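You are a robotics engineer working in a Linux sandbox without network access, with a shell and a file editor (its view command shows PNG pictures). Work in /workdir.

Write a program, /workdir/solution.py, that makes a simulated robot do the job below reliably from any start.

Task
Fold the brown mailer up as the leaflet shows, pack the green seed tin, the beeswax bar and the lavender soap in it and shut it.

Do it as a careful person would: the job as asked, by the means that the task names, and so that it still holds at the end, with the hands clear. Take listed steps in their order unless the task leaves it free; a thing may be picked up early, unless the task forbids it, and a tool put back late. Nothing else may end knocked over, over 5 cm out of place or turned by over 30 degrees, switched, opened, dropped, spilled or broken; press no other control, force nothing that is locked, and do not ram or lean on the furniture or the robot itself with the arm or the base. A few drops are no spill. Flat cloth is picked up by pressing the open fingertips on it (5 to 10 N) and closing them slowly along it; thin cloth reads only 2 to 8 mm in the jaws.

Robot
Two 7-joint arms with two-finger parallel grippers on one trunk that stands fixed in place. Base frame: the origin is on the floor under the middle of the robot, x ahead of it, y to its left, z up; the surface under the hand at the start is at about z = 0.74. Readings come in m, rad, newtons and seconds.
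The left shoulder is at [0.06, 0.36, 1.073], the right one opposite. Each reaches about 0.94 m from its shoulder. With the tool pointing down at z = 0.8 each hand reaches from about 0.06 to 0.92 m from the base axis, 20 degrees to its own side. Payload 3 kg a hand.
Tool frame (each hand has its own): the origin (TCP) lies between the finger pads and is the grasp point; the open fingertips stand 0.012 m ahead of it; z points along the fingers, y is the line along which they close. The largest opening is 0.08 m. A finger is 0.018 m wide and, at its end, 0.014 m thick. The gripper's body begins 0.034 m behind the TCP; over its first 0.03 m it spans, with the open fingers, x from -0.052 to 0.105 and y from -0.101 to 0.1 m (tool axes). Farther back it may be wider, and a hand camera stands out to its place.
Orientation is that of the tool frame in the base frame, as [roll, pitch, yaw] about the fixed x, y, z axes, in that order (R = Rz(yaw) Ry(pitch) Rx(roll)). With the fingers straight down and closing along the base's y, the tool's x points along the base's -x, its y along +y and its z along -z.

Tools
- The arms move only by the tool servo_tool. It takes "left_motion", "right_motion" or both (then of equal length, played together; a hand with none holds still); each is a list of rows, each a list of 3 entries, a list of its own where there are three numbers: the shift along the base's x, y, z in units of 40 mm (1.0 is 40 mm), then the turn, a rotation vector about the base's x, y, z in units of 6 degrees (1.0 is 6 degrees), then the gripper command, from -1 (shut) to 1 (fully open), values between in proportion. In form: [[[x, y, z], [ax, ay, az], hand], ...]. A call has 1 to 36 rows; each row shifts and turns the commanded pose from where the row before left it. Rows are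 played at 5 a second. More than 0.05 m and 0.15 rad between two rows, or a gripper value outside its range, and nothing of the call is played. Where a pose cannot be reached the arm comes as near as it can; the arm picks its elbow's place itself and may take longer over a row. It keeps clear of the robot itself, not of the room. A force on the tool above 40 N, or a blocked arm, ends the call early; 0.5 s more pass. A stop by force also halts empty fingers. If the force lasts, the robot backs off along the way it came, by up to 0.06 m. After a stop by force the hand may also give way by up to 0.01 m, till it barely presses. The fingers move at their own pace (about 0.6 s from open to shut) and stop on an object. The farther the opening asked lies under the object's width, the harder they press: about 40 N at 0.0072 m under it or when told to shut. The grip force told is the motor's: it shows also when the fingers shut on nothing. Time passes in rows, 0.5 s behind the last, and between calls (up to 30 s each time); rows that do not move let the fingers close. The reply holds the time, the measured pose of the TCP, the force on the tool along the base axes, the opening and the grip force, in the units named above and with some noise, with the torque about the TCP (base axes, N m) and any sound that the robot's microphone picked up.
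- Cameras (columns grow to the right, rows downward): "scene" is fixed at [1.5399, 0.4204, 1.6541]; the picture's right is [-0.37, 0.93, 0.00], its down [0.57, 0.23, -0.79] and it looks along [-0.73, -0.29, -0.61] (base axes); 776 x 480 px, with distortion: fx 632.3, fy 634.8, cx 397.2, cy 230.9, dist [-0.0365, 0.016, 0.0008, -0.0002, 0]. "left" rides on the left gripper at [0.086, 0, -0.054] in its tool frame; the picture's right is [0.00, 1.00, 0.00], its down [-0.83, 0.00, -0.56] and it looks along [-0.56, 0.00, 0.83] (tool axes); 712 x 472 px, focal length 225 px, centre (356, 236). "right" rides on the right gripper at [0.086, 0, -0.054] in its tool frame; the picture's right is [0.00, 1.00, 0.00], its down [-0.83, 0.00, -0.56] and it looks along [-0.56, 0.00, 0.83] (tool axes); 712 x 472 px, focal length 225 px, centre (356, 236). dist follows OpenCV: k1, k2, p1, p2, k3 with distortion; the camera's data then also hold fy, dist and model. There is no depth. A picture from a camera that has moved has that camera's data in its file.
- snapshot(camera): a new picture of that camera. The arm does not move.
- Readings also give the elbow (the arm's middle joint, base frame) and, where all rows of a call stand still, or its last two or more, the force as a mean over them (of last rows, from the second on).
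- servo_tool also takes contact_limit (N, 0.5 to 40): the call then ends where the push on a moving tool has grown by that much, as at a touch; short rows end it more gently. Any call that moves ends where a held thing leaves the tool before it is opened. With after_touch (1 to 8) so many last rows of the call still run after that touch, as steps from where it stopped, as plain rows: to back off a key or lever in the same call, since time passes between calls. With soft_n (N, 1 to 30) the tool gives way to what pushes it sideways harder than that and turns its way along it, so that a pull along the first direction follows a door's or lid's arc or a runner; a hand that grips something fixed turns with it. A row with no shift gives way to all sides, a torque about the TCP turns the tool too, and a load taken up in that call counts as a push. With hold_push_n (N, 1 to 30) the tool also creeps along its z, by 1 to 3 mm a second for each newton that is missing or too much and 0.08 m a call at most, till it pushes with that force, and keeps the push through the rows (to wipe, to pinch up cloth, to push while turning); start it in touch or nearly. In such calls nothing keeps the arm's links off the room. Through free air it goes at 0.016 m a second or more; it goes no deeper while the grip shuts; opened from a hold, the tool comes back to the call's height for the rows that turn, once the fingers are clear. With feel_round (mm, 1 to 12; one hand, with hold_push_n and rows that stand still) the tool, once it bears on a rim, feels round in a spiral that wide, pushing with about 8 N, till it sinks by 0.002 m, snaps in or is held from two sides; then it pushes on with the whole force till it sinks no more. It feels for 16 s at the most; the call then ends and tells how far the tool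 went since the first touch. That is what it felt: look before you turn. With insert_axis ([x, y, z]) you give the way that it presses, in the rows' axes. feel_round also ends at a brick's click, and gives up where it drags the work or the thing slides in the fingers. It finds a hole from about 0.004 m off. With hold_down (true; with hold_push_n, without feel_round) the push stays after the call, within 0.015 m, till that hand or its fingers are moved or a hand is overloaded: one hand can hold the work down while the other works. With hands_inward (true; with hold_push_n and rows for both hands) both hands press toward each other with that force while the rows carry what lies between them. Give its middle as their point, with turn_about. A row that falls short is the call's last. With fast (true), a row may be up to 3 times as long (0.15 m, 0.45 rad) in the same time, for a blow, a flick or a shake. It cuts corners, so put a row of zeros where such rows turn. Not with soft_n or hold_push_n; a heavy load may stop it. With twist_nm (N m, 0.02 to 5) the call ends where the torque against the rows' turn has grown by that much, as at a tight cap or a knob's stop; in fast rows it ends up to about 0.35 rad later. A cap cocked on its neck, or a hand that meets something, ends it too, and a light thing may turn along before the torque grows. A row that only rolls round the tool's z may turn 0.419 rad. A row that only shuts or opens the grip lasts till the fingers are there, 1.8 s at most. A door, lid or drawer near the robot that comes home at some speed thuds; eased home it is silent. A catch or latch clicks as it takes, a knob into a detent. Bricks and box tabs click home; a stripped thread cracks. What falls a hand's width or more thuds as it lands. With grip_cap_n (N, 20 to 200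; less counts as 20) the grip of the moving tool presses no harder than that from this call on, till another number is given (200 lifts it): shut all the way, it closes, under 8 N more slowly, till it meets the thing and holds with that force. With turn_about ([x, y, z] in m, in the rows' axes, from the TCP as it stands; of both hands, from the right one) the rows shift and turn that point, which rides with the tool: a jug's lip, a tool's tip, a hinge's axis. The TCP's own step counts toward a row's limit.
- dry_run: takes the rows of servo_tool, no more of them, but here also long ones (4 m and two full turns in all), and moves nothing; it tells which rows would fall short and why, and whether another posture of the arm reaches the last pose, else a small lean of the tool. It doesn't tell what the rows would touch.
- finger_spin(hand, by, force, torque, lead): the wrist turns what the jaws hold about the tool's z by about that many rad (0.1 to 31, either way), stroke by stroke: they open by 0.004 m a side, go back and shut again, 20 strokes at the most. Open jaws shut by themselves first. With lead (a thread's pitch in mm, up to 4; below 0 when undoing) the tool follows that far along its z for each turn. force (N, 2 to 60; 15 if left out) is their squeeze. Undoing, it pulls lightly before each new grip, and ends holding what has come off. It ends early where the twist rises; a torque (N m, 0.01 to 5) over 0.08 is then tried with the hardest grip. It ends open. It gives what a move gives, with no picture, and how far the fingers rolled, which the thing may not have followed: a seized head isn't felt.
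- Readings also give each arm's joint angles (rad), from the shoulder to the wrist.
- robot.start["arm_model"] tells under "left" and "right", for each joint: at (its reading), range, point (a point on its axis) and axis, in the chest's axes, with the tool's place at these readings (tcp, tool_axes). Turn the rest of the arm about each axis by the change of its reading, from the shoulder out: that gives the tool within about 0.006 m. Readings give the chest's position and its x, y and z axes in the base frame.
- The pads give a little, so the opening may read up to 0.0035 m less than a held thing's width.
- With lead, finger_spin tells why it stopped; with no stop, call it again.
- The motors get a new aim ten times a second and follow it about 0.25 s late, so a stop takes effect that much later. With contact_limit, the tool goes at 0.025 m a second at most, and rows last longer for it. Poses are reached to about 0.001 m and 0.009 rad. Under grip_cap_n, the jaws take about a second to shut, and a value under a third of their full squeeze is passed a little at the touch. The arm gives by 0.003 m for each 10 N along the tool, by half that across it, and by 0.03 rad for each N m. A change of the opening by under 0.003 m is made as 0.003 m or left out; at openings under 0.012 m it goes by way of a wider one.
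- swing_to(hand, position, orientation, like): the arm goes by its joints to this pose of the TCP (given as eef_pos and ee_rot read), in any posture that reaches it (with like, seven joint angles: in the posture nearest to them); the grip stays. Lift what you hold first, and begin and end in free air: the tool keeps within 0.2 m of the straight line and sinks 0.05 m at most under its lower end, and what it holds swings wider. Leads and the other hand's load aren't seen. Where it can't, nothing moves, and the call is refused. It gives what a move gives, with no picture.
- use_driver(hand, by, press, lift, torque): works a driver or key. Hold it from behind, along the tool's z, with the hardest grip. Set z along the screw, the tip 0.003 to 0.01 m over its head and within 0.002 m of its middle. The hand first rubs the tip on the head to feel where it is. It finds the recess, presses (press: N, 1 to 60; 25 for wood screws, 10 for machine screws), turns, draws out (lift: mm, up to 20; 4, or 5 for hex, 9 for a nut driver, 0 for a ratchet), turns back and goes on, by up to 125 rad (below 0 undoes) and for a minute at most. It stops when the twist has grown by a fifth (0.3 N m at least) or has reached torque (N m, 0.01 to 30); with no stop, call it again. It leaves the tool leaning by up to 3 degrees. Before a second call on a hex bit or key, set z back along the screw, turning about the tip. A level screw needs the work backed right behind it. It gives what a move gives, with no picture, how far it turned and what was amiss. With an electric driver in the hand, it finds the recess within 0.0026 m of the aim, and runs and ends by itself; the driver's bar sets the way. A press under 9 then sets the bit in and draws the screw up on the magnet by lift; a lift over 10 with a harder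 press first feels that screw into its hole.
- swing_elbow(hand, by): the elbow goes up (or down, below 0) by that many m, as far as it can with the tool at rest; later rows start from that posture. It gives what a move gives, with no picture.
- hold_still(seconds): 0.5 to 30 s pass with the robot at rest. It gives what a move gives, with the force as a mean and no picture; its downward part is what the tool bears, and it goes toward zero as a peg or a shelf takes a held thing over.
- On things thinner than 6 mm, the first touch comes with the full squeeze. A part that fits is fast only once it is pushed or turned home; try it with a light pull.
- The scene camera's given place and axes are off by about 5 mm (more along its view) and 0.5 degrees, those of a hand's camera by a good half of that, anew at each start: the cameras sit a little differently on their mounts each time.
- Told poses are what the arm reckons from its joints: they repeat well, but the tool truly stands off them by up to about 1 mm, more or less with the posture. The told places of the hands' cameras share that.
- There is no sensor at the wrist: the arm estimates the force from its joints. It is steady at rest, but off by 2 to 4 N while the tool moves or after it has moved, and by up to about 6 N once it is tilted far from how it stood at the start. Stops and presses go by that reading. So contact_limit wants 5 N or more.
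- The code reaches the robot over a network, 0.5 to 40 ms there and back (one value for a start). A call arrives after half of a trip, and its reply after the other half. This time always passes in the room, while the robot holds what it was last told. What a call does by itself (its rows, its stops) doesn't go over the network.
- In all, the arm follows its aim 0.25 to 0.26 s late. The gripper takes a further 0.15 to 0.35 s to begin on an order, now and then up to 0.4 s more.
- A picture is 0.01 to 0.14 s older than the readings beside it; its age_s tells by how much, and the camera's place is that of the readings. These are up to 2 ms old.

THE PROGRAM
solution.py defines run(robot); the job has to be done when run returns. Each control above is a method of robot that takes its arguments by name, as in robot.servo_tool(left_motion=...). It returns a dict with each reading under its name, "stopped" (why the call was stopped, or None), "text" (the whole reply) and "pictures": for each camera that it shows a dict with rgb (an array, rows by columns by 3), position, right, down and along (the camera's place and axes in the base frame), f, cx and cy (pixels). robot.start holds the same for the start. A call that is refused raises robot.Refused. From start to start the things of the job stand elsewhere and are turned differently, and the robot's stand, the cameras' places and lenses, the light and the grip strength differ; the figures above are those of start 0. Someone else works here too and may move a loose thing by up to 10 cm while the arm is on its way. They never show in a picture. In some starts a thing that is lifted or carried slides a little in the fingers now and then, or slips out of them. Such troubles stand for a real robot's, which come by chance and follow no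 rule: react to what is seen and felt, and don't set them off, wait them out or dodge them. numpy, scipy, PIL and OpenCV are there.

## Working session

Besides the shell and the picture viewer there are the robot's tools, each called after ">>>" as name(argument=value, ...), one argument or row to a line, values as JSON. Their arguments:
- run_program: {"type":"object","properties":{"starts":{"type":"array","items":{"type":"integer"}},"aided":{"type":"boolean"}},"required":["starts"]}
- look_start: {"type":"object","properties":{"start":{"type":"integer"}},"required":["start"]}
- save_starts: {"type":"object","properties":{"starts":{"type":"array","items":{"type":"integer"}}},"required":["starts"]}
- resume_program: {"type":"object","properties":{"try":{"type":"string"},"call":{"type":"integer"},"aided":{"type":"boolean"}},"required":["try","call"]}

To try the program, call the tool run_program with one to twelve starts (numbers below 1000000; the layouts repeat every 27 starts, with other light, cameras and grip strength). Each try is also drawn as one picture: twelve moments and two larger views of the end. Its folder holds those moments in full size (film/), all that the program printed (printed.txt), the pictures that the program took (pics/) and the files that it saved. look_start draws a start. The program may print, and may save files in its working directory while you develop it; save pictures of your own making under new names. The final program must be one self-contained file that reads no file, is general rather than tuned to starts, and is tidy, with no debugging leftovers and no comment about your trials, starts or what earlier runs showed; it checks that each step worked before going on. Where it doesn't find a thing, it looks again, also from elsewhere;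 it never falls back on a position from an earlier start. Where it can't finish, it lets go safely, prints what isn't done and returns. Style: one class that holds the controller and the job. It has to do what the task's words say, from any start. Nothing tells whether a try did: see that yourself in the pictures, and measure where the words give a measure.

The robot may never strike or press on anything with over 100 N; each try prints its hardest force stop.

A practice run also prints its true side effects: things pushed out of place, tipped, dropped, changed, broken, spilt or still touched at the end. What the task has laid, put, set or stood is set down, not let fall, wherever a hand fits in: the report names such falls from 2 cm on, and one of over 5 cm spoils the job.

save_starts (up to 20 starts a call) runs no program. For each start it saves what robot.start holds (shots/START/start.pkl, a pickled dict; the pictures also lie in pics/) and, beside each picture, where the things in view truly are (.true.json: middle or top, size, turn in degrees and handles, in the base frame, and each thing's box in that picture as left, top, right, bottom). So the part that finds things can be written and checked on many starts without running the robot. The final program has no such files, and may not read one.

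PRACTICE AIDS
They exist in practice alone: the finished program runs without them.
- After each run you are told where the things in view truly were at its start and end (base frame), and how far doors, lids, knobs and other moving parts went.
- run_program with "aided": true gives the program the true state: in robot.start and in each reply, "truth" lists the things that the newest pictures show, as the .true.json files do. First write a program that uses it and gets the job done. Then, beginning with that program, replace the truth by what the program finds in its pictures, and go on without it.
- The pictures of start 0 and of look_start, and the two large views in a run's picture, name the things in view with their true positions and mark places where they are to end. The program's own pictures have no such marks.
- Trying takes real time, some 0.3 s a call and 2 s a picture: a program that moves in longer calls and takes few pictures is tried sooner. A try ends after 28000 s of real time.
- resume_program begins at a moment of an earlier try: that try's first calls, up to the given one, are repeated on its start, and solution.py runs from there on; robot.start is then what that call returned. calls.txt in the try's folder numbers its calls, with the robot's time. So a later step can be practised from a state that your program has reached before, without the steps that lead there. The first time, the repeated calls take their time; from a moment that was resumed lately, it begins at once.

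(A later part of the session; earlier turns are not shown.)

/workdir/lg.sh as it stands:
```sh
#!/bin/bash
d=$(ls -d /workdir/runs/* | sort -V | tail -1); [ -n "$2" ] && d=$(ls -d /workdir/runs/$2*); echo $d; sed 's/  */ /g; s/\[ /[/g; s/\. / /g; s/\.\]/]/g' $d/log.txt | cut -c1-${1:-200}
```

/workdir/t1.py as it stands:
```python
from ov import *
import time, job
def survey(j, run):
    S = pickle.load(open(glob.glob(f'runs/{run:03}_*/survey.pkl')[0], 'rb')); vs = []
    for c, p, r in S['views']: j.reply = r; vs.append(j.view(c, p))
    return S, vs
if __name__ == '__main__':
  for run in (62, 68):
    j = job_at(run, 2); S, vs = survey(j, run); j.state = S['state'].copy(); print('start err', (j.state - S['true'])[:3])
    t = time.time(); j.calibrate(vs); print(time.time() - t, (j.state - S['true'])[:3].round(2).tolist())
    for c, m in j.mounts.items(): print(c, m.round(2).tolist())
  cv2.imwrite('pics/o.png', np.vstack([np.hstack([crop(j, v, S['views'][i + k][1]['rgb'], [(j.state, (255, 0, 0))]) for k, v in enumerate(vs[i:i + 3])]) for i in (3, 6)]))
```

```bash
cd /workdir && ./lg.sh 260 071_start14 | grep -A24 "step 5" | cut -c1-260; ./lg.sh 260 071_start6 | grep -A24 "step 5" | tail -16;  grep -n "^ *23[5-8]\b" runs/071_start14/calls.txt | cut -c1-250
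```

```text
== step 5 standing both walls up at call 225
 226 373s travel:495<pin:1309<fold_walls:1383 r [-9.7 -21.9 90.5] e F[-4 -2.5 0.1] g0.0 
 229 LOOK look:873<pin:1310<fold_walls:1383 1s [246, 246] moved [0.3 0 -0 ] ERR [2 -0.7 0.2] 
 230 375s pin:1311<fold_walls:1383 r [-9.9 -22.1 11.4] e[0.1 -0.1 0.4] F[-0.7 0.3 1.6] g0.0 
 231 376s press:438<pin:1312<fold_walls:1383 r [-10.1 -22.4 2.2] e[-0.1 -0.4 1.3] F[-0.9 -1.1 5.4] g0.0 
 232 377s press:438<pin:1312<fold_walls:1383 r [-10 -22.4 2.1] e[-0 -0.4 4.5] F[-5.2 -3.5 15 ] g0.0 
 233 379s press:438<fold_walls:1384 r [-9.3 -20.9 5 ] e[0.7 1.1 10.2] F[-6.4 1.6 24 ] g0.0 y=-27 
 234 380s press:438<fold_walls:1384 r [-9.2 -20.9 5 ] e[0.8 1.1 7.3] F[-4.8 1.6 20.3] g0.0 
 235 382s travel:495<fold_walls:1385 l [-0 270.8 183.9] e F[0.5 1 1.2] g0.0 
 236 385s fold_walls:1386 l [0.2 125.8 27.2] e[0.2 -0.3 0.7] F[0.3 2.8 1.9] g0.0 bw=56 
 237 391s fold_walls:1387 l [1 33.1 38.9] e[1 15.6 17.9] F[-1.1 3.4 5.3] g0.0 | r [-8.7 -21.8 5.7] e[1.3 0.2 7.9] F[-1.3 0.8 1.7] g10.1 bw=119 lid=-4 x=569 y=-32 STOP stopped in row 24 (right hand): the force on the tool passed its limit at 40 N (the readings 
 238 392s fold_walls:1387 r [-8.7 -21.7 5.2] e[1.3 0.3 7.5] F[-5.2 -0.1 18.5] g0.4 
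 239 393s fold_walls:1387 l [1 20 29.1] e[1 2.5 8.1] F[-3.2 13 25 ] g0.0 bw=138 lid=-49 rbe=-5 lbe=-5 
 240 396s wait:428<fold_walls:1388 l [1.1 19.7 28.8] e[1.1 2.2 7.8] F[-2.4 12 24.5] g0.0 | r [-8.7 -21.7 5.2] e[1.3 0.3 7.5] F[-4.2 -1.2 17.3] g0.4 lid=-50 rbe=-8 lbe=-8 
 241 397s lift_off:445<fold_walls:1389 r [-9.9 -22.5 22.9] e[0.1 -0.5 -1.1] F[-1.1 -0.7 -2.4] g0.0 bw=140 lid=-52 
 242 400s fold_walls:1390 r [-0.1 -119.2 34.3] e[-0.1 -0.1 -0 ] F[-1.4 -0.3 1.1] g0.0 bw=144 lid=-26 rbe=-17 lbe=-17 
 243 403s fold_walls:1391 l [1.7 15.2 23.2] e[1.7 0.1 7.7] F[-4.1 7.7 21.9] g0.0 bw=148 rbe=-25 lbe=-25 
 244 416s wait:428<fold_walls:1392 l [1.7 12.8 19.3] e[1.7 -2.2 3.8] F[1.2 0.5 14 ] g0.0 | r [-0.2 -119.4 33.9] e[-0.2 -0.3 -0.4] F[-1.4 -0.3 1.2] g0.0 bw=154 rbe=-52 lbe=-52 
 245 417s fold_walls:1393 l [-0.6 25.3 28.6] e[-0.6 -0.6 -2.4] F[0.5 -0.5 3.2] g0.0 bw=132 lid=-24 rbe=-28 lbe=-28 y=-34 
 246 422s fold_walls:1394 r [3.2 -37.9 51.4] e[3.2 -21.5 32.6] F[-0.5 -2.4 -2.1] g0.0 fw=97 bw=147 lid=-25 y=-16 tilt=4 STOP stopped in row 21 (right hand): the force on the tool passed its limit at 53 N (the readings are from after th
TROUBLE RuntimeError('stopped in row 21 (right hand): the force on the tool passed its limit at 53 N (the readings are from after the stop); the commanded pose is now the measured one') move:402<go:413<work:417<fold_walls:1394
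-- standing both walls up: fw=97 bw=147 lid=-25 rbe=-28 lbe=-28 x=570 y=-16 yaw=4 tilt=4 est [569 -29.3 3.4 38.8 46.6 0.2 0.2 1 -0.1 0.9 -0.3 -0.7 0.9 0.5 0.2 1 -1.1 -0.7 1.6]
 247 422s grip:425<let_go:452<recover:1679 r [3.1 -37.8 51.8] e[-0.1 0.1 0.4] F[-0.5 -2.8 -1.3] g0.0 
 248 424s let_go:453<recover:1679 r [1.6 -90.9 110.8] e[-1 1.1 0.5] F[-0.4 -0.2 -1.5] g0.0 fw=41 bw=144 tilt=0 
 249 425s grip:425<let_go:454<recover:1679 r [1.8 -90.8 110.7] e[-0.8 1.2 0.4] F[-0.3 -0.2 -1.4] g0.0 
 215 349s fold_walls:1386 l [0.1 126.7 25.6] e[0.1 0.7 -0.9] F[-2.9 -0.2 0.8] g0.0 bw=54 
 216 354s fold_walls:1387 l [3.6 27.5 35.8] e[3.6 10.1 14.8] F[-1.5 0.6 4.2] g0.0 | r [-8.1 -23.6 6.4] e[1.9 -1.6 8.2] F[1.5 -1.8 1.1] g0.0 bw=123 lid=-12 x=564 y=50 STOP stopped in row 27 (right hand): the force on the tool passed its limit at 40 N (the readi
 217 356s fold_walls:1387 r [-8.2 -23.2 5.6] e[1.8 -1.2 7.4] F[0.2 -8.5 17 ] g0.0 
 218 357s fold_walls:1387 l [3.7 19.7 29 ] e[3.7 2.2 8.1] F[0.2 2.8 24.8] g0.0 bw=135 lid=-43 
 219 359s wait:428<fold_walls:1388 l [3.6 19.4 28.5] e[3.6 2 7.5] F[0.6 2.2 23.2] g0.0 | r [-8.2 -23.2 5.6] e[1.8 -1.2 7.4] F[0.3 -9.5 16.8] g0.0 lid=-45 rbe=-3 lbe=-3 
 220 360s lift_off:445<fold_walls:1389 r [-10.7 -22.9 22.3] e[-0.7 -0.9 -1.7] F[1.4 -3.7 -2.5] g0.0 bw=138 lid=-49 
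 221 364s fold_walls:1390 r [-0.5 -118.5 33.8] e[-0.5 0.6 -0.5] F[-0.7 -0.6 1.1] g0.0 bw=140 lid=-23 rbe=-9 lbe=-9 
 222 366s fold_walls:1391 l [1.7 17.3 22.9] e[1.7 2.3 7.4] F[-5 5.5 21.5] g0.0 bw=146 rbe=-18 lbe=-18 
 223 379s wait:428<fold_walls:1392 l [1.6 15.2 19.5] e[1.6 0.2 4 ] F[-1.1 0.9 12.2] g0.0 | r [-0.6 -118.5 33.9] e[-0.6 0.6 -0.4] F[-0.7 -0.5 1.5] g0.0 bw=151 rbe=-41 lbe=-41 
 224 380s fold_walls:1393 l [-0.7 25.8 29.1] e[-0.7 -0.1 -1.9] F[-3.6 -0.6 3.8] g0.0 bw=126 rbe=-20 lbe=-20 x=561 y=47 
 225 385s fold_walls:1394 r [1.4 -37.7 52.4] e[1.4 -21.2 33.5] F[0.2 -3.1 -0.9] g0.0 fw=96 bw=144 y=67 tilt=4 STOP stopped in row 21 (right hand): the force on the tool passed its limit at 54 N (the readings are from after th
TROUBLE RuntimeError('stopped in row 21 (right hand): the force on the tool passed its limit at 54 N (the readings are from after the stop); the commanded pose is now the measured one') move:402<go:413<work:417<fold_walls:1394
-- standing both walls up: fw=96 bw=144 lid=-22 rbe=-21 lbe=-21 x=561 y=67 tilt=4 est [560.7 55 1.2 38.4 46.5 0.7 0.7 0.3 0.4 1.3 1.9 -4.3 1.1 0.3 0.5 1.2 0.3 -3.1 2.4]
 226 386s grip:425<let_go:452<recover:1679 r [1.3 -37.5 52.8] e[-0.1 0.2 0.4] F[0.2 -3.2 -0.5] g0.0 
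 227 388s let_go:453<recover:1679 r [0.6 -91.4 111.2] e[-0.1 0.8 0.3] F[-1.1 -0.7 0 ] g0.0 fw=40 bw=142 tilt=0 
 228 388s grip:425<let_go:454<recover:1679 r [0.8 -91.5 111 ] e[0.1 0.7 0.1] F[-1.2 -1.1 0.1] g0.0 
235:235 382.1 s swing_to
236:236 385.2 s servo_tool
237:237 390.6 s servo_tool
238:238 391.7 s servo_tool
```

```bash
cd /workdir && grep -h "passed its limit" runs/0[67]*/log.txt | sed 's/  */ /g; s/\[ /[/g; s/\. / /g; s/\.\]/]/g' | sed 's/the force on the tool passed its limit//; s/(the read.*//' | cut -c1-230
```

```text
 103 156s push_round:1091<lay_out:1056 l [93.2 -126.8 1.8] e[96.6 21.3 -89.4] F[1.4 -0.7 -1.3] g0.0 x=606 y=-51 yaw=55 STOP stopped in row 34 (right hand):  at 40 N 
TROUBLE RuntimeError('stopped in row 34 (right hand):  at 40 N 
 29 312s r [30.9 -123.2 0.9] e[0.9 -7.2 0.2] F[-2.5 0.6 0 ] g0.0 STOP stopped in row 7 (left hand):  at 40 N 
RuntimeError: stopped in row 7 (left hand):  at 40 N 
 95 408s grip:401 l [-25.7 27 5.7] e[1.7 0.4 4.8] F[-0.8 1.3 -0.2] g0.0 | r [60.1 -58.3 32.7] e[0.1 1.8 0.1] F[-0.8 -1.2 -0.2] g2.9 fw=88 y=-66 STOP stopped in row 1 (left hand):  at 40 N 
RuntimeError: stopped in row 1 (left hand):  at 40 N 
 182 280s travel:469<fold_walls:1201 l [-49.5 181.7 148.8] e F[2.4 5.3 -3.3] g0.0 bw=52 y=-44 STOP stopped (right hand):  at 63 N 
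TROUBLE RuntimeError('stopped (right hand):  at 63 N 
 208 307s travel:469<fold_walls:1201 l [-37.3 194 130.9] e F[-1.2 3.8 0 ] g0.0 x=554 y=-49 STOP stopped (right hand):  at 42 N 
TROUBLE RuntimeError('stopped (right hand):  at 42 N 
 100 140s push_round:1299<lay_out:1258 l [189.2 28.5 2 ] e[76.6 171.3 -89.3] F[2.5 -1 1.2] g0.0 | r [7.9 36.4 3.6] e[1.5 -1.4 3.6] F[0.5 0.4 0.1] g0.0 x=601 y=-5 yaw=93 STOP stopped in row 12 (right hand):  at 40 N 
 237 391s fold_walls:1387 l [1 33.1 38.9] e[1 15.6 17.9] F[-1.1 3.4 5.3] g0.0 | r [-8.7 -21.8 5.7] e[1.3 0.2 7.9] F[-1.3 0.8 1.7] g10.1 bw=119 lid=-4 x=569 y=-32 STOP stopped in row 24 (right hand):  at 40 N 
 246 422s fold_walls:1394 r [3.2 -37.9 51.4] e[3.2 -21.5 32.6] F[-0.5 -2.4 -2.1] g0.0 fw=97 bw=147 lid=-25 y=-16 tilt=4 STOP stopped in row 21 (right hand):  at 53 N 
TROUBLE RuntimeError('stopped in row 21 (right hand):  at 53 N 
 274 472s fold_walls:1387 l [1.2 22.4 30.5] e[1.2 4.9 9.6] F[-0.1 3.8 7.1] g0.0 | r [-8 -22.9 5.7] e[2 -0.9 8 ] F[-0.6 -1.6 -0.1] g0.0 bw=136 lid=-41 x=574 y=-33 STOP stopped in row 27 (right hand):  at 40 N 
 107 182s lay_out:1260 l [-16.1 -135.3 -0.4] e[30.3 229.9 1 ] F[-0.1 -0.5 -0.9] g10.0 x=576 y=189 yaw=20 STOP stopped in row 32 (left hand):  at 48 N 
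 216 354s fold_walls:1387 l [3.6 27.5 35.8] e[3.6 10.1 14.8] F[-1.5 0.6 4.2] g0.0 | r [-8.1 -23.6 6.4] e[1.9 -1.6 8.2] F[1.5 -1.8 1.1] g0.0 bw=123 lid=-12 x=564 y=50 STOP stopped in row 27 (right hand):  at 40 N 
 225 385s fold_walls:1394 r [1.4 -37.7 52.4] e[1.4 -21.2 33.5] F[0.2 -3.1 -0.9] g0.0 fw=96 bw=144 y=67 tilt=4 STOP stopped in row 21 (right hand):  at 54 N 
TROUBLE RuntimeError('stopped in row 21 (right hand):  at 54 N 
 256 442s fold_walls:1387 l [0.5 23.8 30.4] e[0.5 6.3 9.5] F[-1.4 0.5 7.2] g0.0 | r [-7.8 -23.5 6.3] e[2.2 -1.5 8.1] F[0.7 -2.9 2.9] g0.0 bw=136 lid=-36 STOP stopped in row 27 (right hand):  at 40 N 
```

```bash
cd /workdir && ./lg.sh 230 071_start4 | head -64; ./lg.sh 230 071_start6 | grep -B7 -A4 "TROUBLE.*fell short"
```

```text
/workdir/runs/071_start4
== step 0 finding the things at call 0
 1 1s survey:1653 l [494.5 448.9 329.7] e[0.1 -0.1 -0.3] F[-0.1 0.5 -0.2] g80.0 | r [482.8 -43.9 329.8] e[-0.2 -0.1 -0.2] F[0.1 0.6 -0.3] g80.0 x=632 y=202 yaw=-95 
 5 4s look_from:877<survey:1663 l [-169.3 -172.4 330.1] e[-0.2 -0.6 0.1] F[-2.2 0.8 -0.2] g80.0 | r [209 -132.1 329.3] e[0.2 0 -0.7] F[0.6 -0.3 0.8] g80.0 
 9 8s look_from:877<survey:1663 l [-187.7 3.9 330.1] e[-0.1 -0.5 0.1] F[-1.2 -0.5 1.4] g80.0 | r [190.5 44 330.3] e[0.2 -0.1 0.3] F[-0.1 -0.4 -0.9] g80.0 
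 CALIB [0.2 5.4 3.4 0.3 0 -0.1] [-1.2 0.5 -0.2 -0 -0.2 -0.1] [0.5 0.5 -0.8 -0.1 0.3 -0.1] err [-0.2 0.3 0.5] scores [105.4 107.5 103 107.8 109 103.6 107.3 105.8 103.6]
 12 SEEK green seed tin [823.9 457 0 ] 48 ERR [-1.1 1 0 ] 0 t0
 12 SEEK lavender soap [784.3 -57.5 0 ] 77 ERR [0.3 1.5 0 ] 1 t0
 12 SEEK beeswax bar [712.5 503.3 0 ] 59 ERR [-0.5 1.3 0 ] 2 t0
 PLAN (array([644 , 94.3, 0 ]), np.int64(0)) from [631.8 202.3 -94.5] leaflet (array([984., 170., 0]), -88)
-- finding the things: x=632 y=202 yaw=-95 est [631.8 202.3 -94.5 0 0 0 0 0 0 0 0 0 0 0 0 0 0 0 0 ]
== ok finding the things tries 1 real 29s
== step 1 making room at call 12
 13 18s travel:495<park:523<pick:966 l [-190.6 -127.1 315.4] e F[-1.5 0.1 1 ] g80.0 
 14 24s travel:495<pick:967<clear_table:1007 r [244.8 172.9 78.2] e F[-0.1 -0 0.7] g80.0 
 15 25s travel:504<pick:967<clear_table:1007 r [244.7 173 78.2] e[0.1 0.1 -0.3] F[0.1 0.1 0.8] g62.1 
 16 GOOD lavender soap [785.5 -57.8 0 ] 77 moved 1.5 ERR [1.5 1.2 0 ] 1 t0
 17 26s pick:970<clear_table:1007 r [244.3 173.8 33.4] e[-0.5 -0.3 0.9] F[0.9 -0.3 -0.7] g62.1 
 18 GOOD lavender soap [785.5 -57.7 0 ] 76 moved 0.3 ERR [1.5 1.3 0 ] 0 t0
 19 28s pick:971<clear_table:1007 r [245.2 174.1 8.9] e[0.5 -0 0.4] F[0.1 1 -1.1] g62.1 
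 20 GOOD lavender soap [785.6 -57.5 0 ] 76 moved 0.3 ERR [1.6 1.5 0 ] 0 t0
 21 30s grip:425<pick:973<clear_table:1007 r [244.6 174 8.8] e[-0.2 -0.2 0.3] F[0.1 0.9 -1.1] g39.7 
 22 31s pick:974<clear_table:1007 r [244.4 173.8 20.2] e[-0.3 -0.3 -0.3] F[-0.5 0.8 -1.8] g39.7 
 23 36s clear_table:1017 r [369.5 -25.4 18.4] e[0.3 0.8 -0.1] F[0.9 0.5 -2.4] g39.7 
 24 38s set_down:994<clear_table:1018 r [368.1 -25.1 8.1] e[-1.1 1.1 2 ] F[0.1 -0.5 -1 ] g39.7 STOP stopped in row 4 (right hand): the force on the tool changed by as much as was asked; the commanded pose now l
 25 39s grip:425<set_down:995<clear_table:1018 r [368.1 -25.1 8.1] e[0 0 0] F[0.3 -0.5 -0.9] g55.7 
 26 40s set_down:996<clear_table:1018 r [368.5 -26 67.7] e[0.5 -0.9 -0.4] F[1.6 -1.4 -2.1] g55.7 
 27 GOOD lavender soap [577.6 -165.3 0 ] 76 moved 1.7 ERR [1.6 1.7 0 ] 0 t0
 28 45s travel:495<park:523<pick:966 r [559.6 -68.2 315.1] e F[0.9 -0.2 -1 ] g55.7 
 29 48s travel:495<pick:967<clear_table:1007 l [-309.3 58.2 150.4] e F[0.8 -0.7 0.2] g80.0 
 30 50s travel:504<pick:967<clear_table:1007 l [-309.4 58 78.9] e[-0 -0.2 -0.5] F[0.8 -0 -2.4] g56.0 
 31 GOOD beeswax bar [713.6 502.5 0 ] 58 moved 1.8 ERR [0.6 0.5 0 ] 1 t0
 32 51s pick:970<clear_table:1007 l [-308.8 59.2 33.2] e[-0.1 -0.3 -0.2] F[0.3 -0.3 0.2] g56.0 
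 33 GOOD beeswax bar [712.3 506.1 0 ] 65 moved 7.4 ERR [-0.7 4.1 0 ] 8 t0
 34 53s pick:980<clear_table:1007 l [-309.2 59.7 102.2] e[-0.5 0.3 -1.2] F[0.3 -0.9 -1.5] g56.0 
 35 GOOD beeswax bar [713.4 502.7 0 ] 58 moved 7.0 ERR [0.4 0.7 0 ] 1 t0
 36 54s travel:495<pick:967<clear_table:1007 l [-309.1 59.5 79.5] e F[0.3 0.4 -0.4] g56.0 
 37 GOOD beeswax bar [713.8 502.4 0 ] 58 moved 0.7 ERR [0.8 0.4 0 ] 1 t0
 38 55s pick:970<clear_table:1007 l [-308.2 59.5 34 ] e[0.5 -0.2 0.6] F[-0.4 -1.4 -0.3] g56.0 
 39 GOOD beeswax bar [712.1 505.8 0 ] 64 moved 7.3 ERR [-0.9 3.8 0 ] 7 t0
 40 57s pick:980<clear_table:1007 l [-308.4 59.5 103.3] e[0.2 -0.2 -0.2] F[0.1 -0.4 -0.9] g56.0 
 41 GOOD beeswax bar [712.7 506.2 0 ] 65 moved 0.9 ERR [-0.3 4.2 0 ] 8 t0
 42 58s travel:495<pick:967<clear_table:1007 l [-312.8 57.7 79.5] e F[0 -0.6 -1.6] g56.0 
 43 GOOD beeswax bar [714 502.9 0 ] 58 moved 7.0 ERR [1 0.9 0 ] 1 t0
 44 60s pick:970<clear_table:1007 l [-308.9 60 33.3] e[0.3 0.2 -0.1] F[0.5 -1.9 0.4] g56.0 
 45 GOOD beeswax bar [712.3 505.9 0 ] 65 moved 7.1 ERR [-0.7 3.9 0 ] 8 t0
 46 61s pick:980<clear_table:1007 l [-309.1 59.6 103.1] e[0 -0.1 -0.3] F[1.1 -0.7 -1.3] g56.0 
 47 GOOD beeswax bar [713.7 502.7 0 ] 57 moved 7.8 ERR [0.7 0.7 0 ] -0 t0
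 48 63s travel:495<pick:967<clear_table:1007 l [-308.3 59.6 79.2] e F[0.1 -1.3 -1.2] g56.0 
 49 GOOD beeswax bar [713.8 502.7 0 ] 58 moved 0.7 ERR [0.8 0.7 0 ] 1 t0
 50 64s pick:970<clear_table:1007 l [-309.6 59.5 33.4] e[-0.6 -0.1 0 ] F[-0.3 -0.6 -0.8] g56.0 
 51 GOOD beeswax bar [712.2 506.4 0 ] 65 moved 7.8 ERR [-0.8 4.4 0 ] 8 t0
 52 66s pick:980<clear_table:1007 l [-309.6 58.9 103.2] e[-0.6 -0.7 -0.2] F[0.8 -0.5 -2 ] g56.0 
 53 GOOD beeswax bar [714 502.7 0 ] 58 moved 8.0 ERR [1 0.7 0 ] 1 t0
 54 67s travel:495<pick:967<clear_table:1007 l [-308.6 59.7 79.6] e F[0.7 -0.8 -0.2] g56.0 
 55 GOOD beeswax bar [713.6 502.5 0 ] 58 moved 0.4 ERR [0.6 0.5 0 ] 1 t0
 56 68s pick:970<clear_table:1007 l [-309.2 58.9 33.5] e[-0.4 -0.5 0 ] F[1.4 -0.1 0.8] g56.0 
 57 GOOD beeswax bar [711.9 505.8 0 ] 65 moved 7.3 ERR [-1.1 3.8 0 ] 8 t0
 58 70s pick:980<clear_table:1007 l [-309.5 59 102.8] e[-0.7 -0.4 -0.6] F[0.8 -0.8 -0.1] g56.0 
 59 GOOD beeswax bar [713.8 502.6 0 ] 58 moved 7.5 ERR [0.8 0.6 0 ] 1 t0
TROUBLE RuntimeError('could not take hold of the beeswax bar') pick:982<clear_table:1007
-- making room: x=632 y=202 yaw=-95 est [631.8 202.3 -94.5 0 0 0 0 0 0 0 0 0 0 0 0 0 0 0 0 ]
 60 71s grip:425<let_go:452<recover:1679 l [-309.5 59.1 103.3] e[-0.8 -0.3 -0.2] F[0.3 -0.8 0.2] g71.9 
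 61 73s let_go:453<recover:1679 l [-261.5 34.7 162.8] e[-0.1 -0 -0.1] F[-1.1 0.1 0.4] g71.9 
 25 34s travel:495<clear_table:1016 l [282.4 -43.4 42.2] e F[2.1 0.1 -1.2] g39.5 
 26 38s clear_table:1017 l [309.1 -105.7 16.2] e[-0 -0.3 -0.2] F[1.2 -0.2 0.1] g39.5 
 27 39s set_down:994<clear_table:1018 l [308.9 -105.9 6.1] e[-0.2 -0.5 2.1] F[1.4 -1.3 5.1] g39.5 STOP stopped in row 4 (left hand): the force on the tool changed by as much as was asked; the commanded pose now li
 28 40s grip:425<set_down:995<clear_table:1018 l [308.9 -105.9 6.1] e[0 0 0] F[1.3 0.3 1.3] g55.5 
 29 42s set_down:996<clear_table:1018 l [309.4 -105.6 65.8] e[0.5 0.4 -0.3] F[1.9 1 0.4] g55.5 
 30 GOOD lavender soap [288.8 127.6 0 ] 72 moved 2.0 ERR [-0.2 -1.4 0 ] 0 t0
 31 43s travel:493<park:523<pick:966 l [308.8 -106.1 72 ] e[-0.1 -0.2 -378 ] F[1.1 0.3 0.2] g55.5 
TROUBLE RuntimeError('the left hand fell short') move:409<go:413<travel:493<park:523<pick:966<clear_table:1007
-- making room: x=602 y=33 yaw=-178 est [601.1 33.2 -177.7 0 0 0 0 0 0 0 0 0 0 0 0 0 0 0 0 ]
 34 LOOK look:873<recover:1684 9s [233, 232, -1] moved [-0 0.4 -0.1] ERR [-1.1 0.4 0.3] 
 35 56s travel:495<park:523<recover:1685 l [72.8 -203.4 450.2] e F[0.9 1.1 0.3] g55.5 
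 36 57s travel:504<park:523<recover:1685 l [74 -202.3 315.1] e[0.8 0.8 0.1] F[1.5 -0.1 1.3] g55.5 
```

```bash
cd /workdir && ./lg.sh 230 071_start25 | grep "PLAN\|CALIB"; ./lg.sh 230 071_start25 | grep -A32 "step 2"; ./lg.sh 230 071_start11 | grep "PLAN\|CALIB"; ./lg.sh 230 071_start11 | grep -A26 "step 2"
```

```text
 CALIB [-1.6 2.9 4.4 -0.7 -0.3 0.2] [-2.6 -3.2 1.5 -0 0.4 -0.3] [1.2 -2.2 3.7 0.2 0.2 -0 ] err [-0.4 -0.1 -0.2] scores [123.4 97.2 67 123.7 98.5 94.9 121.8 104.2 95.4]
 PLAN (array([560 , 220.1, 0 ]), np.int64(0)) from [588.8 232.1 21.7] leaflet (array([600., -18., 0]), -178) err [-1.4 0.5 -873 ]
== step 2 laying the blank out at call 94
 95 164s travel:493<lay_out:1251 l [32.8 -609.8 149.3] e[0.2 0.5 -0.7] F[2.1 0.9 -3.7] g58.6 
 96 167s travel:495<lay_out:1251 l [0.8 36.2 150.2] e F[1.4 -1.3 0 ] g58.6 
 97 169s travel:504<lay_out:1251 l [-1.3 37.5 72.7] e[-1.3 0.5 -0.3] F[0.3 -0.7 0.2] g0.0 
 100 LOOK look:873<lay_out:1252 1s [17, 21, 16, 67, 22] moved [29.4 59 30.7] ERR [62.7 303.5 -27.9] fw=132 bw=-16 lid=-19 tf=139 rfe=-20 rbe=138 row=81 rwt=136 riw=18 rlw=62 lfe=-13 lbe=154 low=-6 lwt=-28 liw=-28 llw=-13
 101 173s lay_out:1254 l [-0.3 38 8.3] e[-0.3 1 -0.7] F[-1 -0.7 0.1] g0.0 
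 102 174s press:438<lay_out:1255 l [0.3 38 2 ] e[0.3 1 -0 ] F[0.6 -0.8 1 ] g0.0 
 103 174s press:438<lay_out:1255 l [-0.1 38 -1.9] e[-0.1 1 -0.4] F[-1.1 -0.8 1.3] g0.0 
 106 LOOK look:873<lay_out:1256 1s [41, 48, 57, 53, 37] moved [-7.4 14.3 -1 ] ERR [55.3 317.9 -28.9] fw=131 bw=-16 lid=-17 tf=141 rfe=-22 rbe=138 row=75 rwt=135 riw=17 rlw=65 lfe=-15 lbe=157 lwt=-28 liw=-28 llw=-14
 107 182s lay_out:1260 l [-16.1 -135.3 -0.4] e[30.3 229.9 1 ] F[-0.1 -0.5 -0.9] g10.0 x=576 y=189 yaw=20 STOP stopped in row 32 (left hand): the force on the tool passed its limit at 48 N (the readings are from after the
 108 190s lay_out:1260 l [-44.5 -344.4 0.7] e[1.8 20.8 2.2] F[-1.2 7.6 5.8] g0.1 x=509 y=-11 yaw=14 
 109 191s lay_out:1260 l [-47.4 -361.4 1.1] e[-1.1 3.8 2.6] F[-1.7 8.1 5.3] g0.0 y=-28 
 112 LOOK look:873<lay_out:1262 1s [-38, -37, -26, 2, -8] moved [0 0 0] ERR [12.4 146.2 39.3] fw=131 bw=-16 lid=-17 tf=141 rfe=-22 rbe=138 row=75 rwt=135 riw=17 rlw=65 lfe=-15 lbe=157 lwt=-28 liw=-28 llw=-14
TROUBLE RuntimeError('the mailer is not to be made out') track:868<track:1801<look:873<lay_out:1262
-- laying the blank out: x=509 y=-28 yaw=15 est [555.4 220.4 -7.1 131.5 -15.7 -16.6 141.5 -22 137.6 75.3 134.9 17.1 64.7 -15.5 156.5 -3.1 -28 -27.7 -13.5]
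 113 193s grip:425<let_go:452<recover:1679 l [0.2 -23.6 1.1] e[-1.1 3.4 2.6] F[-1.7 8 5.4] g0.0 
 114 195s let_go:453<recover:1679 l [-0.8 -14.3 78.3] e[-0.7 1.7 0.6] F[0.3 -0.8 -2.1] g0.0 y=-30 
 115 196s grip:425<let_go:454<recover:1679 l [-0.5 -14.2 78.5] e[-0.4 1.8 0.8] F[0.3 -0.7 -2 ] g0.0 
 116 197s recover:1680 l [-0.7 -14.3 107.9] e[-0.6 1.7 0.2] F[0.3 -0.8 -1.3] g0.0 
 119 LOOK look:873<recover:1684 1s [-38, -37, -26, 2, -8] moved [1 -4.1 4 ] fw=132 bw=84 lid=-16 tf=92 rfe=-22 rbe=138 row=75 rwt=135 riw=17 rlw=65 lfe=-15 lbe=157 low=-3 lwt=-28 liw=-28 llw=-14 ERR [13.8 143 43.5] fw=132 bw=84 li
Traceback (most recent call last):
 File "solution.py", line 1694, in attempt
 work()
 ~~~~^^
 File "solution.py", line 1822, in logged
 try: work()
 ~~~~^^
 File "solution.py", line 1262, in lay_out
 self.look()
 ~~~~~~~~~^^
 File "solution.py", line 873, in look
 self.track(self.snap("scene", *HANDS), creases)
 ~~~~~~~~~~^^^^^^^^^^^^^^^^^^^^^^^^^^^^^^^^^^^^^
== step 2 laying the blank out at call 58
 59 89s travel:493<park:523<lay_out:1249 l [325.8 239 150.3] e[0.5 -1.1 0.3] F[0.3 -1.1 0.2] g49.3 
 60 91s travel:495<park:523<lay_out:1249 l [63.2 -199.3 314.6] e F[0.5 -2 -0.1] g49.3 
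 61 94s travel:495<lay_out:1251 r [-0.3 35.6 259.5] e F[0.7 0 0.7] g80.0 
 62 96s travel:504<lay_out:1251 r [0.4 38.6 74.3] e[0.4 1.6 1.3] F[-0.9 -0.6 2 ] g0.0 
 65 LOOK look:873<lay_out:1252 1s [242, -22] moved [-0.4 -0.1 0 ] ERR [-0 0.5 0.2] 
 66 98s lay_out:1254 r [-0 38.3 10.3] e[-0 1.3 1.3] F[-1 -1 1.8] g0.0 
 67 99s press:438<lay_out:1255 r [0.1 38.3 3.9] e[0.1 1.3 1.9] F[-0.2 0.2 3 ] g0.0 
 68 100s press:438<lay_out:1255 r [0.1 38.2 3.8] e[0.1 1.2 3.4] F[0.9 1 5.5] g0.0 
 71 LOOK look:873<lay_out:1256 1s [184, -11] moved [0 0.1 -0 ] ERR [0 0.6 0.1] 
 72 104s lay_out:1260 r [19 -46.5 3.8] e[-0 1.3 3.4] F[-0.5 2.3 6.6] g0.0 x=563 y=220 
 75 LOOK look:873<lay_out:1262 1s [191, 24] moved [2.2 2.2 -1.1] ERR [0.2 1 -0 ] 
TROUBLE RuntimeError('no edge of the blank is in reach') push_round:1297<lay_out:1258
-- laying the blank out: x=563 y=220 yaw=178 est [562.8 221.2 -181.9 -0.2 1.1 -1.5 -0.3 -0.1 1.7 0.1 0 -0.7 -0.8 0.3 1.1 0.3 -0 -0.2 -3.1]
 76 105s grip:425<let_go:452<recover:1679 r [4.1 29.6 3.7] e[-0 1.3 3.3] F[-0.4 2.2 6.5] g0.0 
 77 108s let_go:453<recover:1679 r [4.6 40.3 80.4] e[0.8 0.8 0.7] F[-1 -0.4 1.5] g0.0 
 78 108s grip:425<let_go:454<recover:1679 r [4.4 40.4 80.8] e[0.7 0.9 1.1] F[-1 -0.3 1.6] g0.0 
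 79 109s recover:1680 r [4.1 40.1 110.7] e[0.3 0.6 1 ] F[-0 0.2 1 ] g0.0 
 82 LOOK look:873<recover:1684 11s [263, 94] moved [-1 -0.3 0 ] lid=-3 llw=-3 ERR [0.2 0.9 -0 ] 
 83 118s travel:495<park:523<recover:1685 r [53.4 201.4 315.6] e F[-1.6 -0.3 1.2] g0.0 
 84 119s travel:495<park:523<recover:1685 l [66.9 -198.2 315.2] e F[-0.4 -2.3 0.8] g49.3 
 87 LOOK look:873<recover:1686 7s [302, 75] moved [0.2 0.4 0 ] riw=-4 lwt=3 liw=-5 ERR [0.4 1.3 0 ] riw=-4 liw=-5
 88 127s travel:495<lay_out:1251 r [0.3 37 73.3] e F[-0.2 0.4 2 ] g0.0 
 91 LOOK look:873<lay_out:1252 1s [248, 9] moved [-0.1 -0.3 -0 ] ERR [0.2 1 -0 ] liw=-5
 92 130s lay_out:1254 r [-0.5 37 9.1] e[-0.5 -0 0.1] F[-0.3 0.3 2.3] g0.0 
 93 130s press:438<lay_out:1255 r [-0.4 36.7 3.5] e[-0.4 -0.3 1.5] F[-1.1 0.1 2.9] g0.0 
 94 131s press:438<lay_out:1255 r [-0.4 36.7 3.4] e[-0.4 -0.3 3.4] F[1 2.3 7 ] g0.0 
```

```bash
cd /workdir && ./lg.sh 200 071_start25 | sed -n '/step 1 /,/step 2/p' | grep -v "GOOD.*moved [0-5]\.\|pick:97[01]" | cut -c1-200
```

```text
== step 1 making room at call 12
 13 18s travel:495<park:523<pick:966 r [-279.2 -515.5 315.1] e F[-1.8 0.7 1.4] g80.0 
 14 24s travel:495<pick:967<clear_table:1007 l [-217.9 117.4 77.3] e F[-0.8 -1.1 0.5] g80.0 
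 15 25s travel:504<pick:967<clear_table:1007 l [-217.9 117.4 77.3] e[0.3 0.2 -0.2] F[-0.8 -1 0.4] g62.0 
 21 30s grip:425<pick:973<clear_table:1007 l [-219.3 116 7.9] e[-0 -0.8 0.4] F[-0.9 -0.7 -1.2] g39.5 
 22 31s pick:974<clear_table:1007 l [-219.2 116.6 19 ] e[0 -0.1 -0.5] F[-0.4 -0.6 -0.6] g39.5 
 23 35s clear_table:1017 l [-297.3 24.1 17.5] e[0.3 -0.6 -0 ] F[-1.3 0.4 -0.6] g39.5 
 24 36s set_down:994<clear_table:1018 l [-296.7 23.9 7.7] e[0.9 -0.8 2.6] F[-2 0.1 0 ] g39.5 STOP stopped in row 4 (left hand): the force on the tool changed by as much as was asked; the commanded pos
 25 38s grip:425<set_down:995<clear_table:1018 l [-296.7 23.9 7.7] e[0 0 0] F[-1.8 -0 0 ] g55.4 
 26 39s set_down:996<clear_table:1018 l [-297.8 24.2 68.2] e[-1 0.3 0.5] F[-0.3 -0.2 -0.9] g55.4 
 28 45s travel:495<pick:967<clear_table:1007 l [283.8 -64.1 77.9] e F[-0.1 -1.5 -0.4] g55.4 
 29 46s travel:504<pick:967<clear_table:1007 l [283.7 -63.1 77.7] e[0.3 0.5 0.2] F[-0.1 -1.4 -0.1] g79.4 
 35 51s grip:425<pick:973<clear_table:1007 l [283.8 -63.5 7.5] e[-0.7 0.6 -0 ] F[-0.1 -1.3 -0.4] g65.4 
 36 52s pick:974<clear_table:1007 l [283.2 -63.2 18.5] e[-1.2 0.9 -1 ] F[-1 -1 -0.3] g65.4 
 37 54s clear_table:1015 l [284 -63.8 43.8] e[-0.9 0.4 0.3] F[0.2 -0.7 -2.2] g65.4 
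 38 56s travel:495<clear_table:1016 l [284.6 -64.3 43.2] e F[0 -0.8 -1.9] g65.4 
 39 62s clear_table:1017 l [-338.3 -51.5 18 ] e[0.5 0.5 0.5] F[0.1 -1.6 0.5] g65.4 
 40 64s set_down:994<clear_table:1018 l [-338.2 -52 7.3] e[0.6 -0 2.2] F[0.5 -0.2 1.1] g65.4 STOP stopped in row 4 (left hand): the force on the tool changed by as much as was asked; the commanded pos
 41 65s grip:425<set_down:995<clear_table:1018 l [-338.2 -52 7.3] e[0 0 0] F[0.8 -0.4 0.6] g80.0 
 42 66s set_down:996<clear_table:1018 l [-337.5 -51.5 66.7] e[0.7 0.5 -0.6] F[0.2 -1.1 -1.7] g80.0 
 44 69s travel:493<pick:967<clear_table:1007 l [-338.2 -51.6 349.7] e[0 0.4 -0.3] F[1.7 -2 -1.4] g80.0 
 45 72s travel:495<pick:967<clear_table:1007 l [265.3 -192.9 349.8] e F[-0.5 -2.3 -0.8] g80.0 
 46 74s travel:504<pick:967<clear_table:1007 l [265.6 -193.3 80.7] e[0 -0.1 1.3] F[-0.4 -0.7 -1 ] g71.0 
 52 79s grip:425<pick:973<clear_table:1007 l [266.5 -194.9 9.8] e[-0.4 0.1 0.4] F[0.2 -1.7 -1 ] g42.5 
 53 80s pick:974<clear_table:1007 l [266.7 -194.8 21.8] e[-0.2 0.3 0.4] F[0 -0.8 -2.1] g42.5 
 54 86s clear_table:1015 l [266.4 -195.3 45.6] e[-0.4 -0 0.2] F[-0.7 -1.5 -3.3] g42.5 
 55 88s travel:493<clear_table:1016 l [266.7 -195.4 261.2] e[-0.1 -0.1 1.2] F[0.7 -1.2 -2.6] g42.5 
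56 REFUSED swing_to it found no way there; nothing moved travel:495<clear_table:1016
 57 90s travel:495<travel:509<clear_table:1016 r [-419.7 -599.1 400 ] e F[-0.7 -0.2 1.2] g80.0 
58 REFUSED swing_to it found no way there; nothing moved travel:495<travel:510<clear_table:1016
59 REFUSED swing_to it found no way there; nothing moved travel:495<travel:510<clear_table:1016
60 REFUSED swing_to it found no way there; nothing moved travel:495<travel:510<clear_table:1016
TROUBLE RuntimeError('no free way for the left hand') travel:508<travel:510<clear_table:1016
-- making room: x=589 y=232 yaw=22 est [588.8 232.1 21.7 0 0 0 0 0 0 0 0 0 0 0 0 0 0 0 0 ]
 61 98s set_down:994<recover:1677 l [266.8 -195.1 116.5] e[-0 0.2 109.5] F[-0.1 -0.5 -0.6] g42.5 
 62 104s set_down:994<recover:1677 l [266.9 -195.4 9.7] e[0.1 -0.1 2.7] F[1.2 -1.5 -0.3] g42.5 STOP stopped in row 28 (left hand): the force on the tool changed by as much as was asked; the commanded 
 63 105s grip:425<set_down:995<recover:1677 l [266.9 -195.4 9.7] e[0 0 0] F[1 -1.4 -0.4] g58.6 
 64 106s set_down:996<recover:1677 l [267.1 -195.2 68.7] e[0.2 0.2 -1 ] F[0.7 -1 -1.7] g58.6 
 67 LOOK look:873<recover:1684 6s [90, 95] moved [-29.3 128.7 -21.5] fw=31 bw=-10 lid=-12 tf=-23 rfe=5 rbe=-21 row=7 rwt=-9 riw=-4 rlw=-19 lbe=-10 low=-5 lwt=-4 liw=-18 llw=-20 ERR [-29.7 128.5 -21.7]
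 68 116s travel:495<park:523<recover:1685 l [-59.5 200.2 315.1] e F[0.3 -0.2 -1.8] g58.6 
 69 119s travel:495<park:523<recover:1685 r [-60.4 -200.5 315.4] e F[-1.9 -0.6 1.5] g80.0 
 72 LOOK look:873<recover:1686 20s [47, 69, 69, 154, 129] moved [63 115.9 -36.9] fw=129 bw=-15 lid=-18 tf=140 rfe=-19 rbe=134 row=86 rwt=137 riw=19 rlw=61 lfe=-11 lbe=153 low=-4 lwt=-28 liw=-28 llw=-1
 75 SEEK green seed tin [921 140.4 0 ] 146 ERR [-2 0.4 0 ] -0 t0
 76 138s travel:495<park:523<pick:966 r [412.4 -723 315.2] e F[0.3 -1.2 0.9] g80.0 
 77 141s travel:495<pick:967<clear_table:1007 l [428.3 -90.5 79.8] e F[1.6 1.3 -1.2] g58.6 
 78 142s travel:504<pick:967<clear_table:1007 l [427 -90.8 78.7] e[-0.6 -0.1 -0.7] F[1.4 0.6 -3 ] g70.6 
 84 147s grip:425<pick:973<clear_table:1007 l [429.7 -89.9 9.3] e[-1.2 -0.3 -0.2] F[2.3 0.3 -0.6] g42.5 
 85 148s pick:974<clear_table:1007 l [429.9 -89.1 20.2] e[-1 0.5 -1.2] F[1.8 -1.2 -3.2] g42.5 
 86 149s clear_table:1015 l [430.4 -90.1 44.1] e[-0.6 -0.6 -1.3] F[1.1 -0.7 -3.4] g42.5 
 87 150s travel:495<clear_table:1016 l [431.1 -89.5 45.1] e F[1.6 0.4 -3 ] g42.5 
 88 158s clear_table:1017 l [32.5 -610.5 19.7] e[-0.4 0.1 0.3] F[1 -0.2 -1.3] g42.5 
 89 160s set_down:994<clear_table:1018 l [32.6 -610.3 8.9] e[-0.3 0.3 1.9] F[1.4 0.4 0.3] g42.5 STOP stopped in row 4 (left hand): the force on the tool changed by as much as was asked; the commanded 
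 90 161s grip:425<set_down:995<clear_table:1018 l [32.6 -610.3 9.1] e[0.1 0 0.3] F[2 1.3 -0.8] g58.6 
 91 162s set_down:996<clear_table:1018 l [31.8 -610.4 68.4] e[-0.7 -0.1 -0.4] F[1.1 -0 -2.4] g58.6 
 94 SEEK green seed tin [301.7 -28.7 0 ] 7 ERR [0.7 1.3 0 ] -1 t0
 94 GOOD green seed tin [301.7 -28.7 0 ] 187 moved 14.3 ERR [0.7 1.3 0 ] -1 t0
-- making room: x=589 y=232 yaw=22 est [622.5 476.7 -36.8 129 -15.4 -17.8 139.8 -19.3 134.2 85.7 137.4 19.4 60.7 -11 153.4 -3.6 -27.7 -27.7 -14.2]
== ok making room tries 2 real 178s
== step 2 laying the blank out at call 94
```

View /workdir/runs/071_start25/film.png

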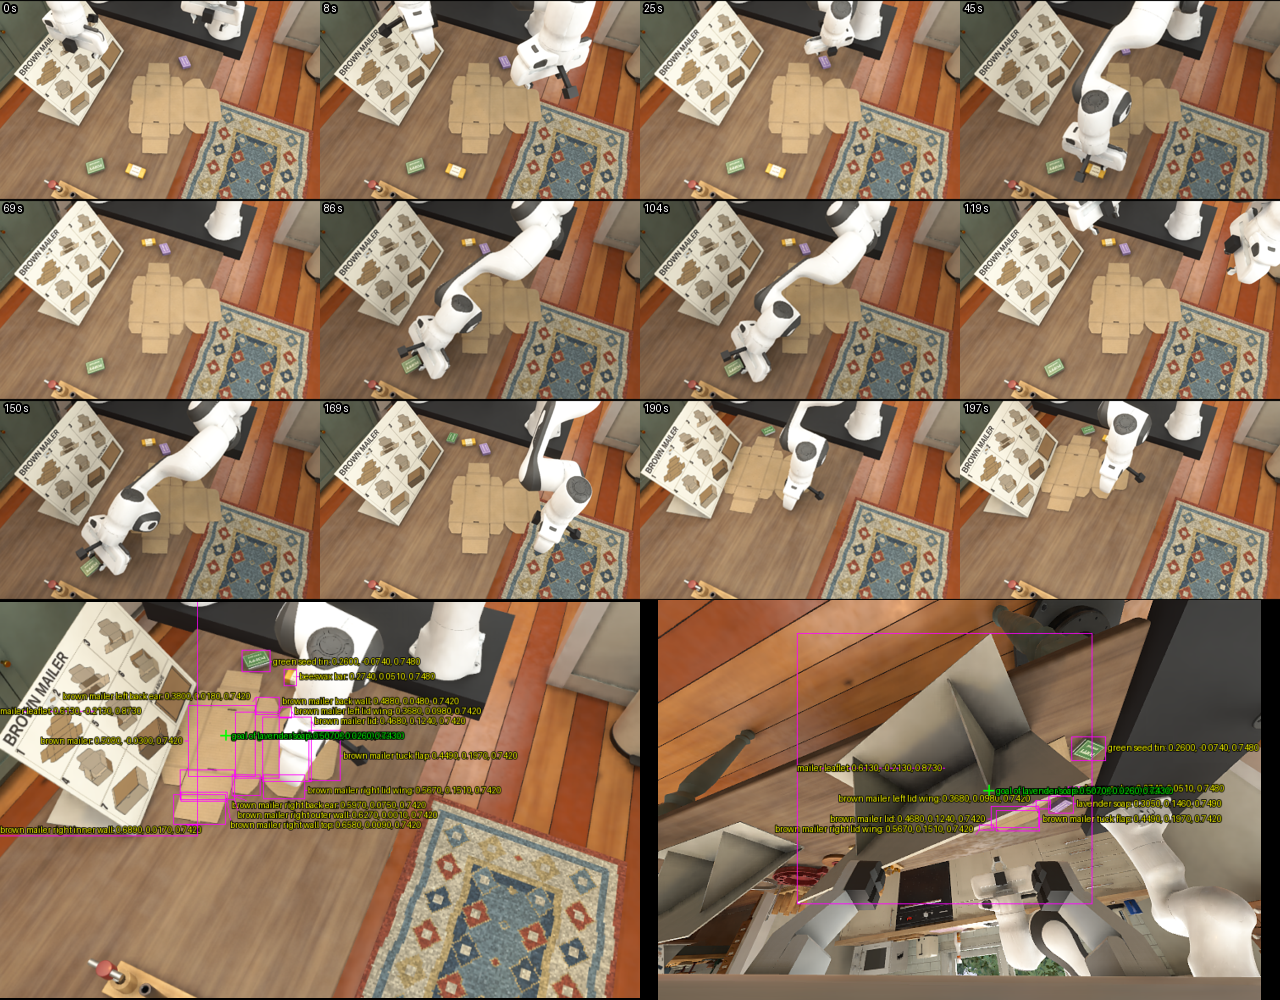

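```bash
cd /workdir && cat off.py t2.py t3.py; ls runs/071_start4 | head -30
```

```text
"""offline job from a dump"""
import pickle, glob, numpy as np, cv2, types
from job import *
np.set_printoptions(precision=1, suppress=True, linewidth=200)
def job_at(run, step, n=None, start=None):
    d = glob.glob(f'/workdir/runs/{run:03}_*')[0]
    st = pickle.load(open(f'/workdir/shots/{int(d.split("start")[1]) % 27}/start.pkl', 'rb'))
    j = MailerJob(types.SimpleNamespace(start=st, Refused=KeyError))
    keep, T, _ = pickle.load(open(f'{d}/step{step:02}.pkl', 'rb')); vars(j).update(keep)
    if n is not None:
        u = pickle.load(open(glob.glob(f'{d}/d{n:04}_*.pkl')[0], 'rb')); j.reply = u['reply']; j.state = u['true']; j.dump = u
        j.aim = {h: j.pose(h) for h in HANDS}; j.gap = {h: j.opening(h) for h in HANDS}
    return j
"""t2.py run[,run] [n...] [K=v...] : tracker on the dumped looks"""
from ov import *
from t1 import survey
import time, job, os
SH = dict(zip(CREASES, "fw bw lid tk rfe rbe ro rt ri rw lfe lbe lo lt li lw".split()))
def prepared(run):
    src = run
    while not glob.glob(f'runs/{src:03}_*/survey.pkl'): src -= 1
    j = job_at(src, 2); S, vs = survey(j, src); j.mounts = {c: np.zeros(6) for c in j.mounts}; j.state = S['state'].copy(); j.calibrate(vs); return j
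def fmt(e, lim=2.5): return f"{e[0]:5.1f} {e[1]:5.1f} {e[2]:5.1f} " + " ".join(f"{SH[k]}={v:.0f}" for k, v in zip(CREASES, e[3:]) if abs(v) > lim)
if __name__ == '__main__':
    for a in sys.argv[2:]:
        if '=' in a: k, v = a.split('='); setattr(job, k, eval(v))
    ns = [int(a) for a in sys.argv[2:] if '=' not in a]; rows = []; E = []
    j = None
    for run in map(int, sys.argv[1].split(',')):
        j = j or prepared(run); err = 0; last = None
        for n in ns or sorted(int(f[-13:-9]) for f in glob.glob(f'runs/{run:03}_*/d*_look.pkl')):
            d = load(run, n); j.state = d['state'].copy()
            if not ns and (len(d['creases']) > 10 or n in (172, 175)): continue
            if last is not None and not ns: j.state += err * (np.abs(d['state'] - last) < 1e-6)
            j.held, j.goods, j.locked = d['held'], d['goods'], d.get('locked', set())
            if ns and 'certainty' in d: j.mounts, j.certainty = d['mounts'], d['certainty']
            start = j.state.copy(); vs = views_of(j, d); t = time.time(); j.track(vs, d['creases']); t = time.time() - t
            err = j.state - d['true']; last = d['true']; E.append(err)
            est = j.state.copy(); j.state = d['true'].copy(); ts = j.agreement(vs, 0.8)[0]; j.state = est
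            print(f"{n} {d['where'][5:40]:22.22} {t:.1f}s t{d['T']['brown mailer']['tilt']:.0f} ERR {fmt(err):48} |was {fmt(start - d['true'], 6):30} | {ts:.0f}", [round(f[0]) for f in j.fits], *([m for m in j.mounts.values()] if os.getenv('M') else []))
            if ns: rows.append(np.hstack([crop(j, v, p['rgb'], [(d['true'], (0, 255, 0)), (j.state, (255, 0, 0))]) for v, (c, p) in zip(vs, d['pics'])]))
    E = np.array(E); print('rms', np.sqrt((E ** 2).mean(0)), 'mean', E.mean(0)[:3])
    if rows: cv2.imwrite('pics/o.png', np.vstack(rows))
"""t3.py run[,run] : fit_good on the dumped looks"""
from t2 import *
for run in map(int, sys.argv[1].split(',')):
    j = prepared(run)
    for f in sorted(glob.glob(f'runs/{run:03}_*/d*_good.pkl') + glob.glob(f'runs/{run:03}_*/d*_packed.pkl')):
        n = int(f.split('/d')[-1][:4]); d = load(run, n); j.state = d['true']; j.wood = d['wood']; j.packed = d['packed']
        d['pics'] = [p for p in d['pics'] if p[0] == d['hand']][-1:]; vs = views_of(j, d); o = ''
        for name in [d['name']] if 'name' in d else d['packed']:
            t = d['T'][name]; c = np.array([t['centre'][0] * 1000, t['centre'][1] * 1000, 3.0 * (name in j.packed)])
            for off in ((0, 0, 0), (5, -5, 0)):
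                g = j.fit_good(name, vs, c + off, t['yaw'] + 2 * off[0])
                o += f" | {name[:5]} " + (f"{(g[0] - c)[:2] @ turn(z=t['yaw'])[:2, :2]} {g[1] - t['yaw']:.1f}" if g else "NONE")
        print(n, f"z{j.pose(d['hand'])[0][2]:.0f}", o)
calls.txt
d0016_good.pkl
d0018_good.pkl
d0020_good.pkl
d0027_good.pkl
d0031_good.pkl
d0033_good.pkl
d0035_good.pkl
d0037_good.pkl
d0039_good.pkl
d0041_good.pkl
d0043_good.pkl
d0045_good.pkl
d0047_good.pkl
d0049_good.pkl
d0051_good.pkl
d0053_good.pkl
d0055_good.pkl
d0057_good.pkl
d0059_good.pkl
d0066_look.pkl
d0071_look.pkl
d0075_good.pkl
d0077_good.pkl
d0079_good.pkl
d0081_good.pkl
d0083_good.pkl
d0085_good.pkl
d0087_good.pkl
d0089_good.pkl
```

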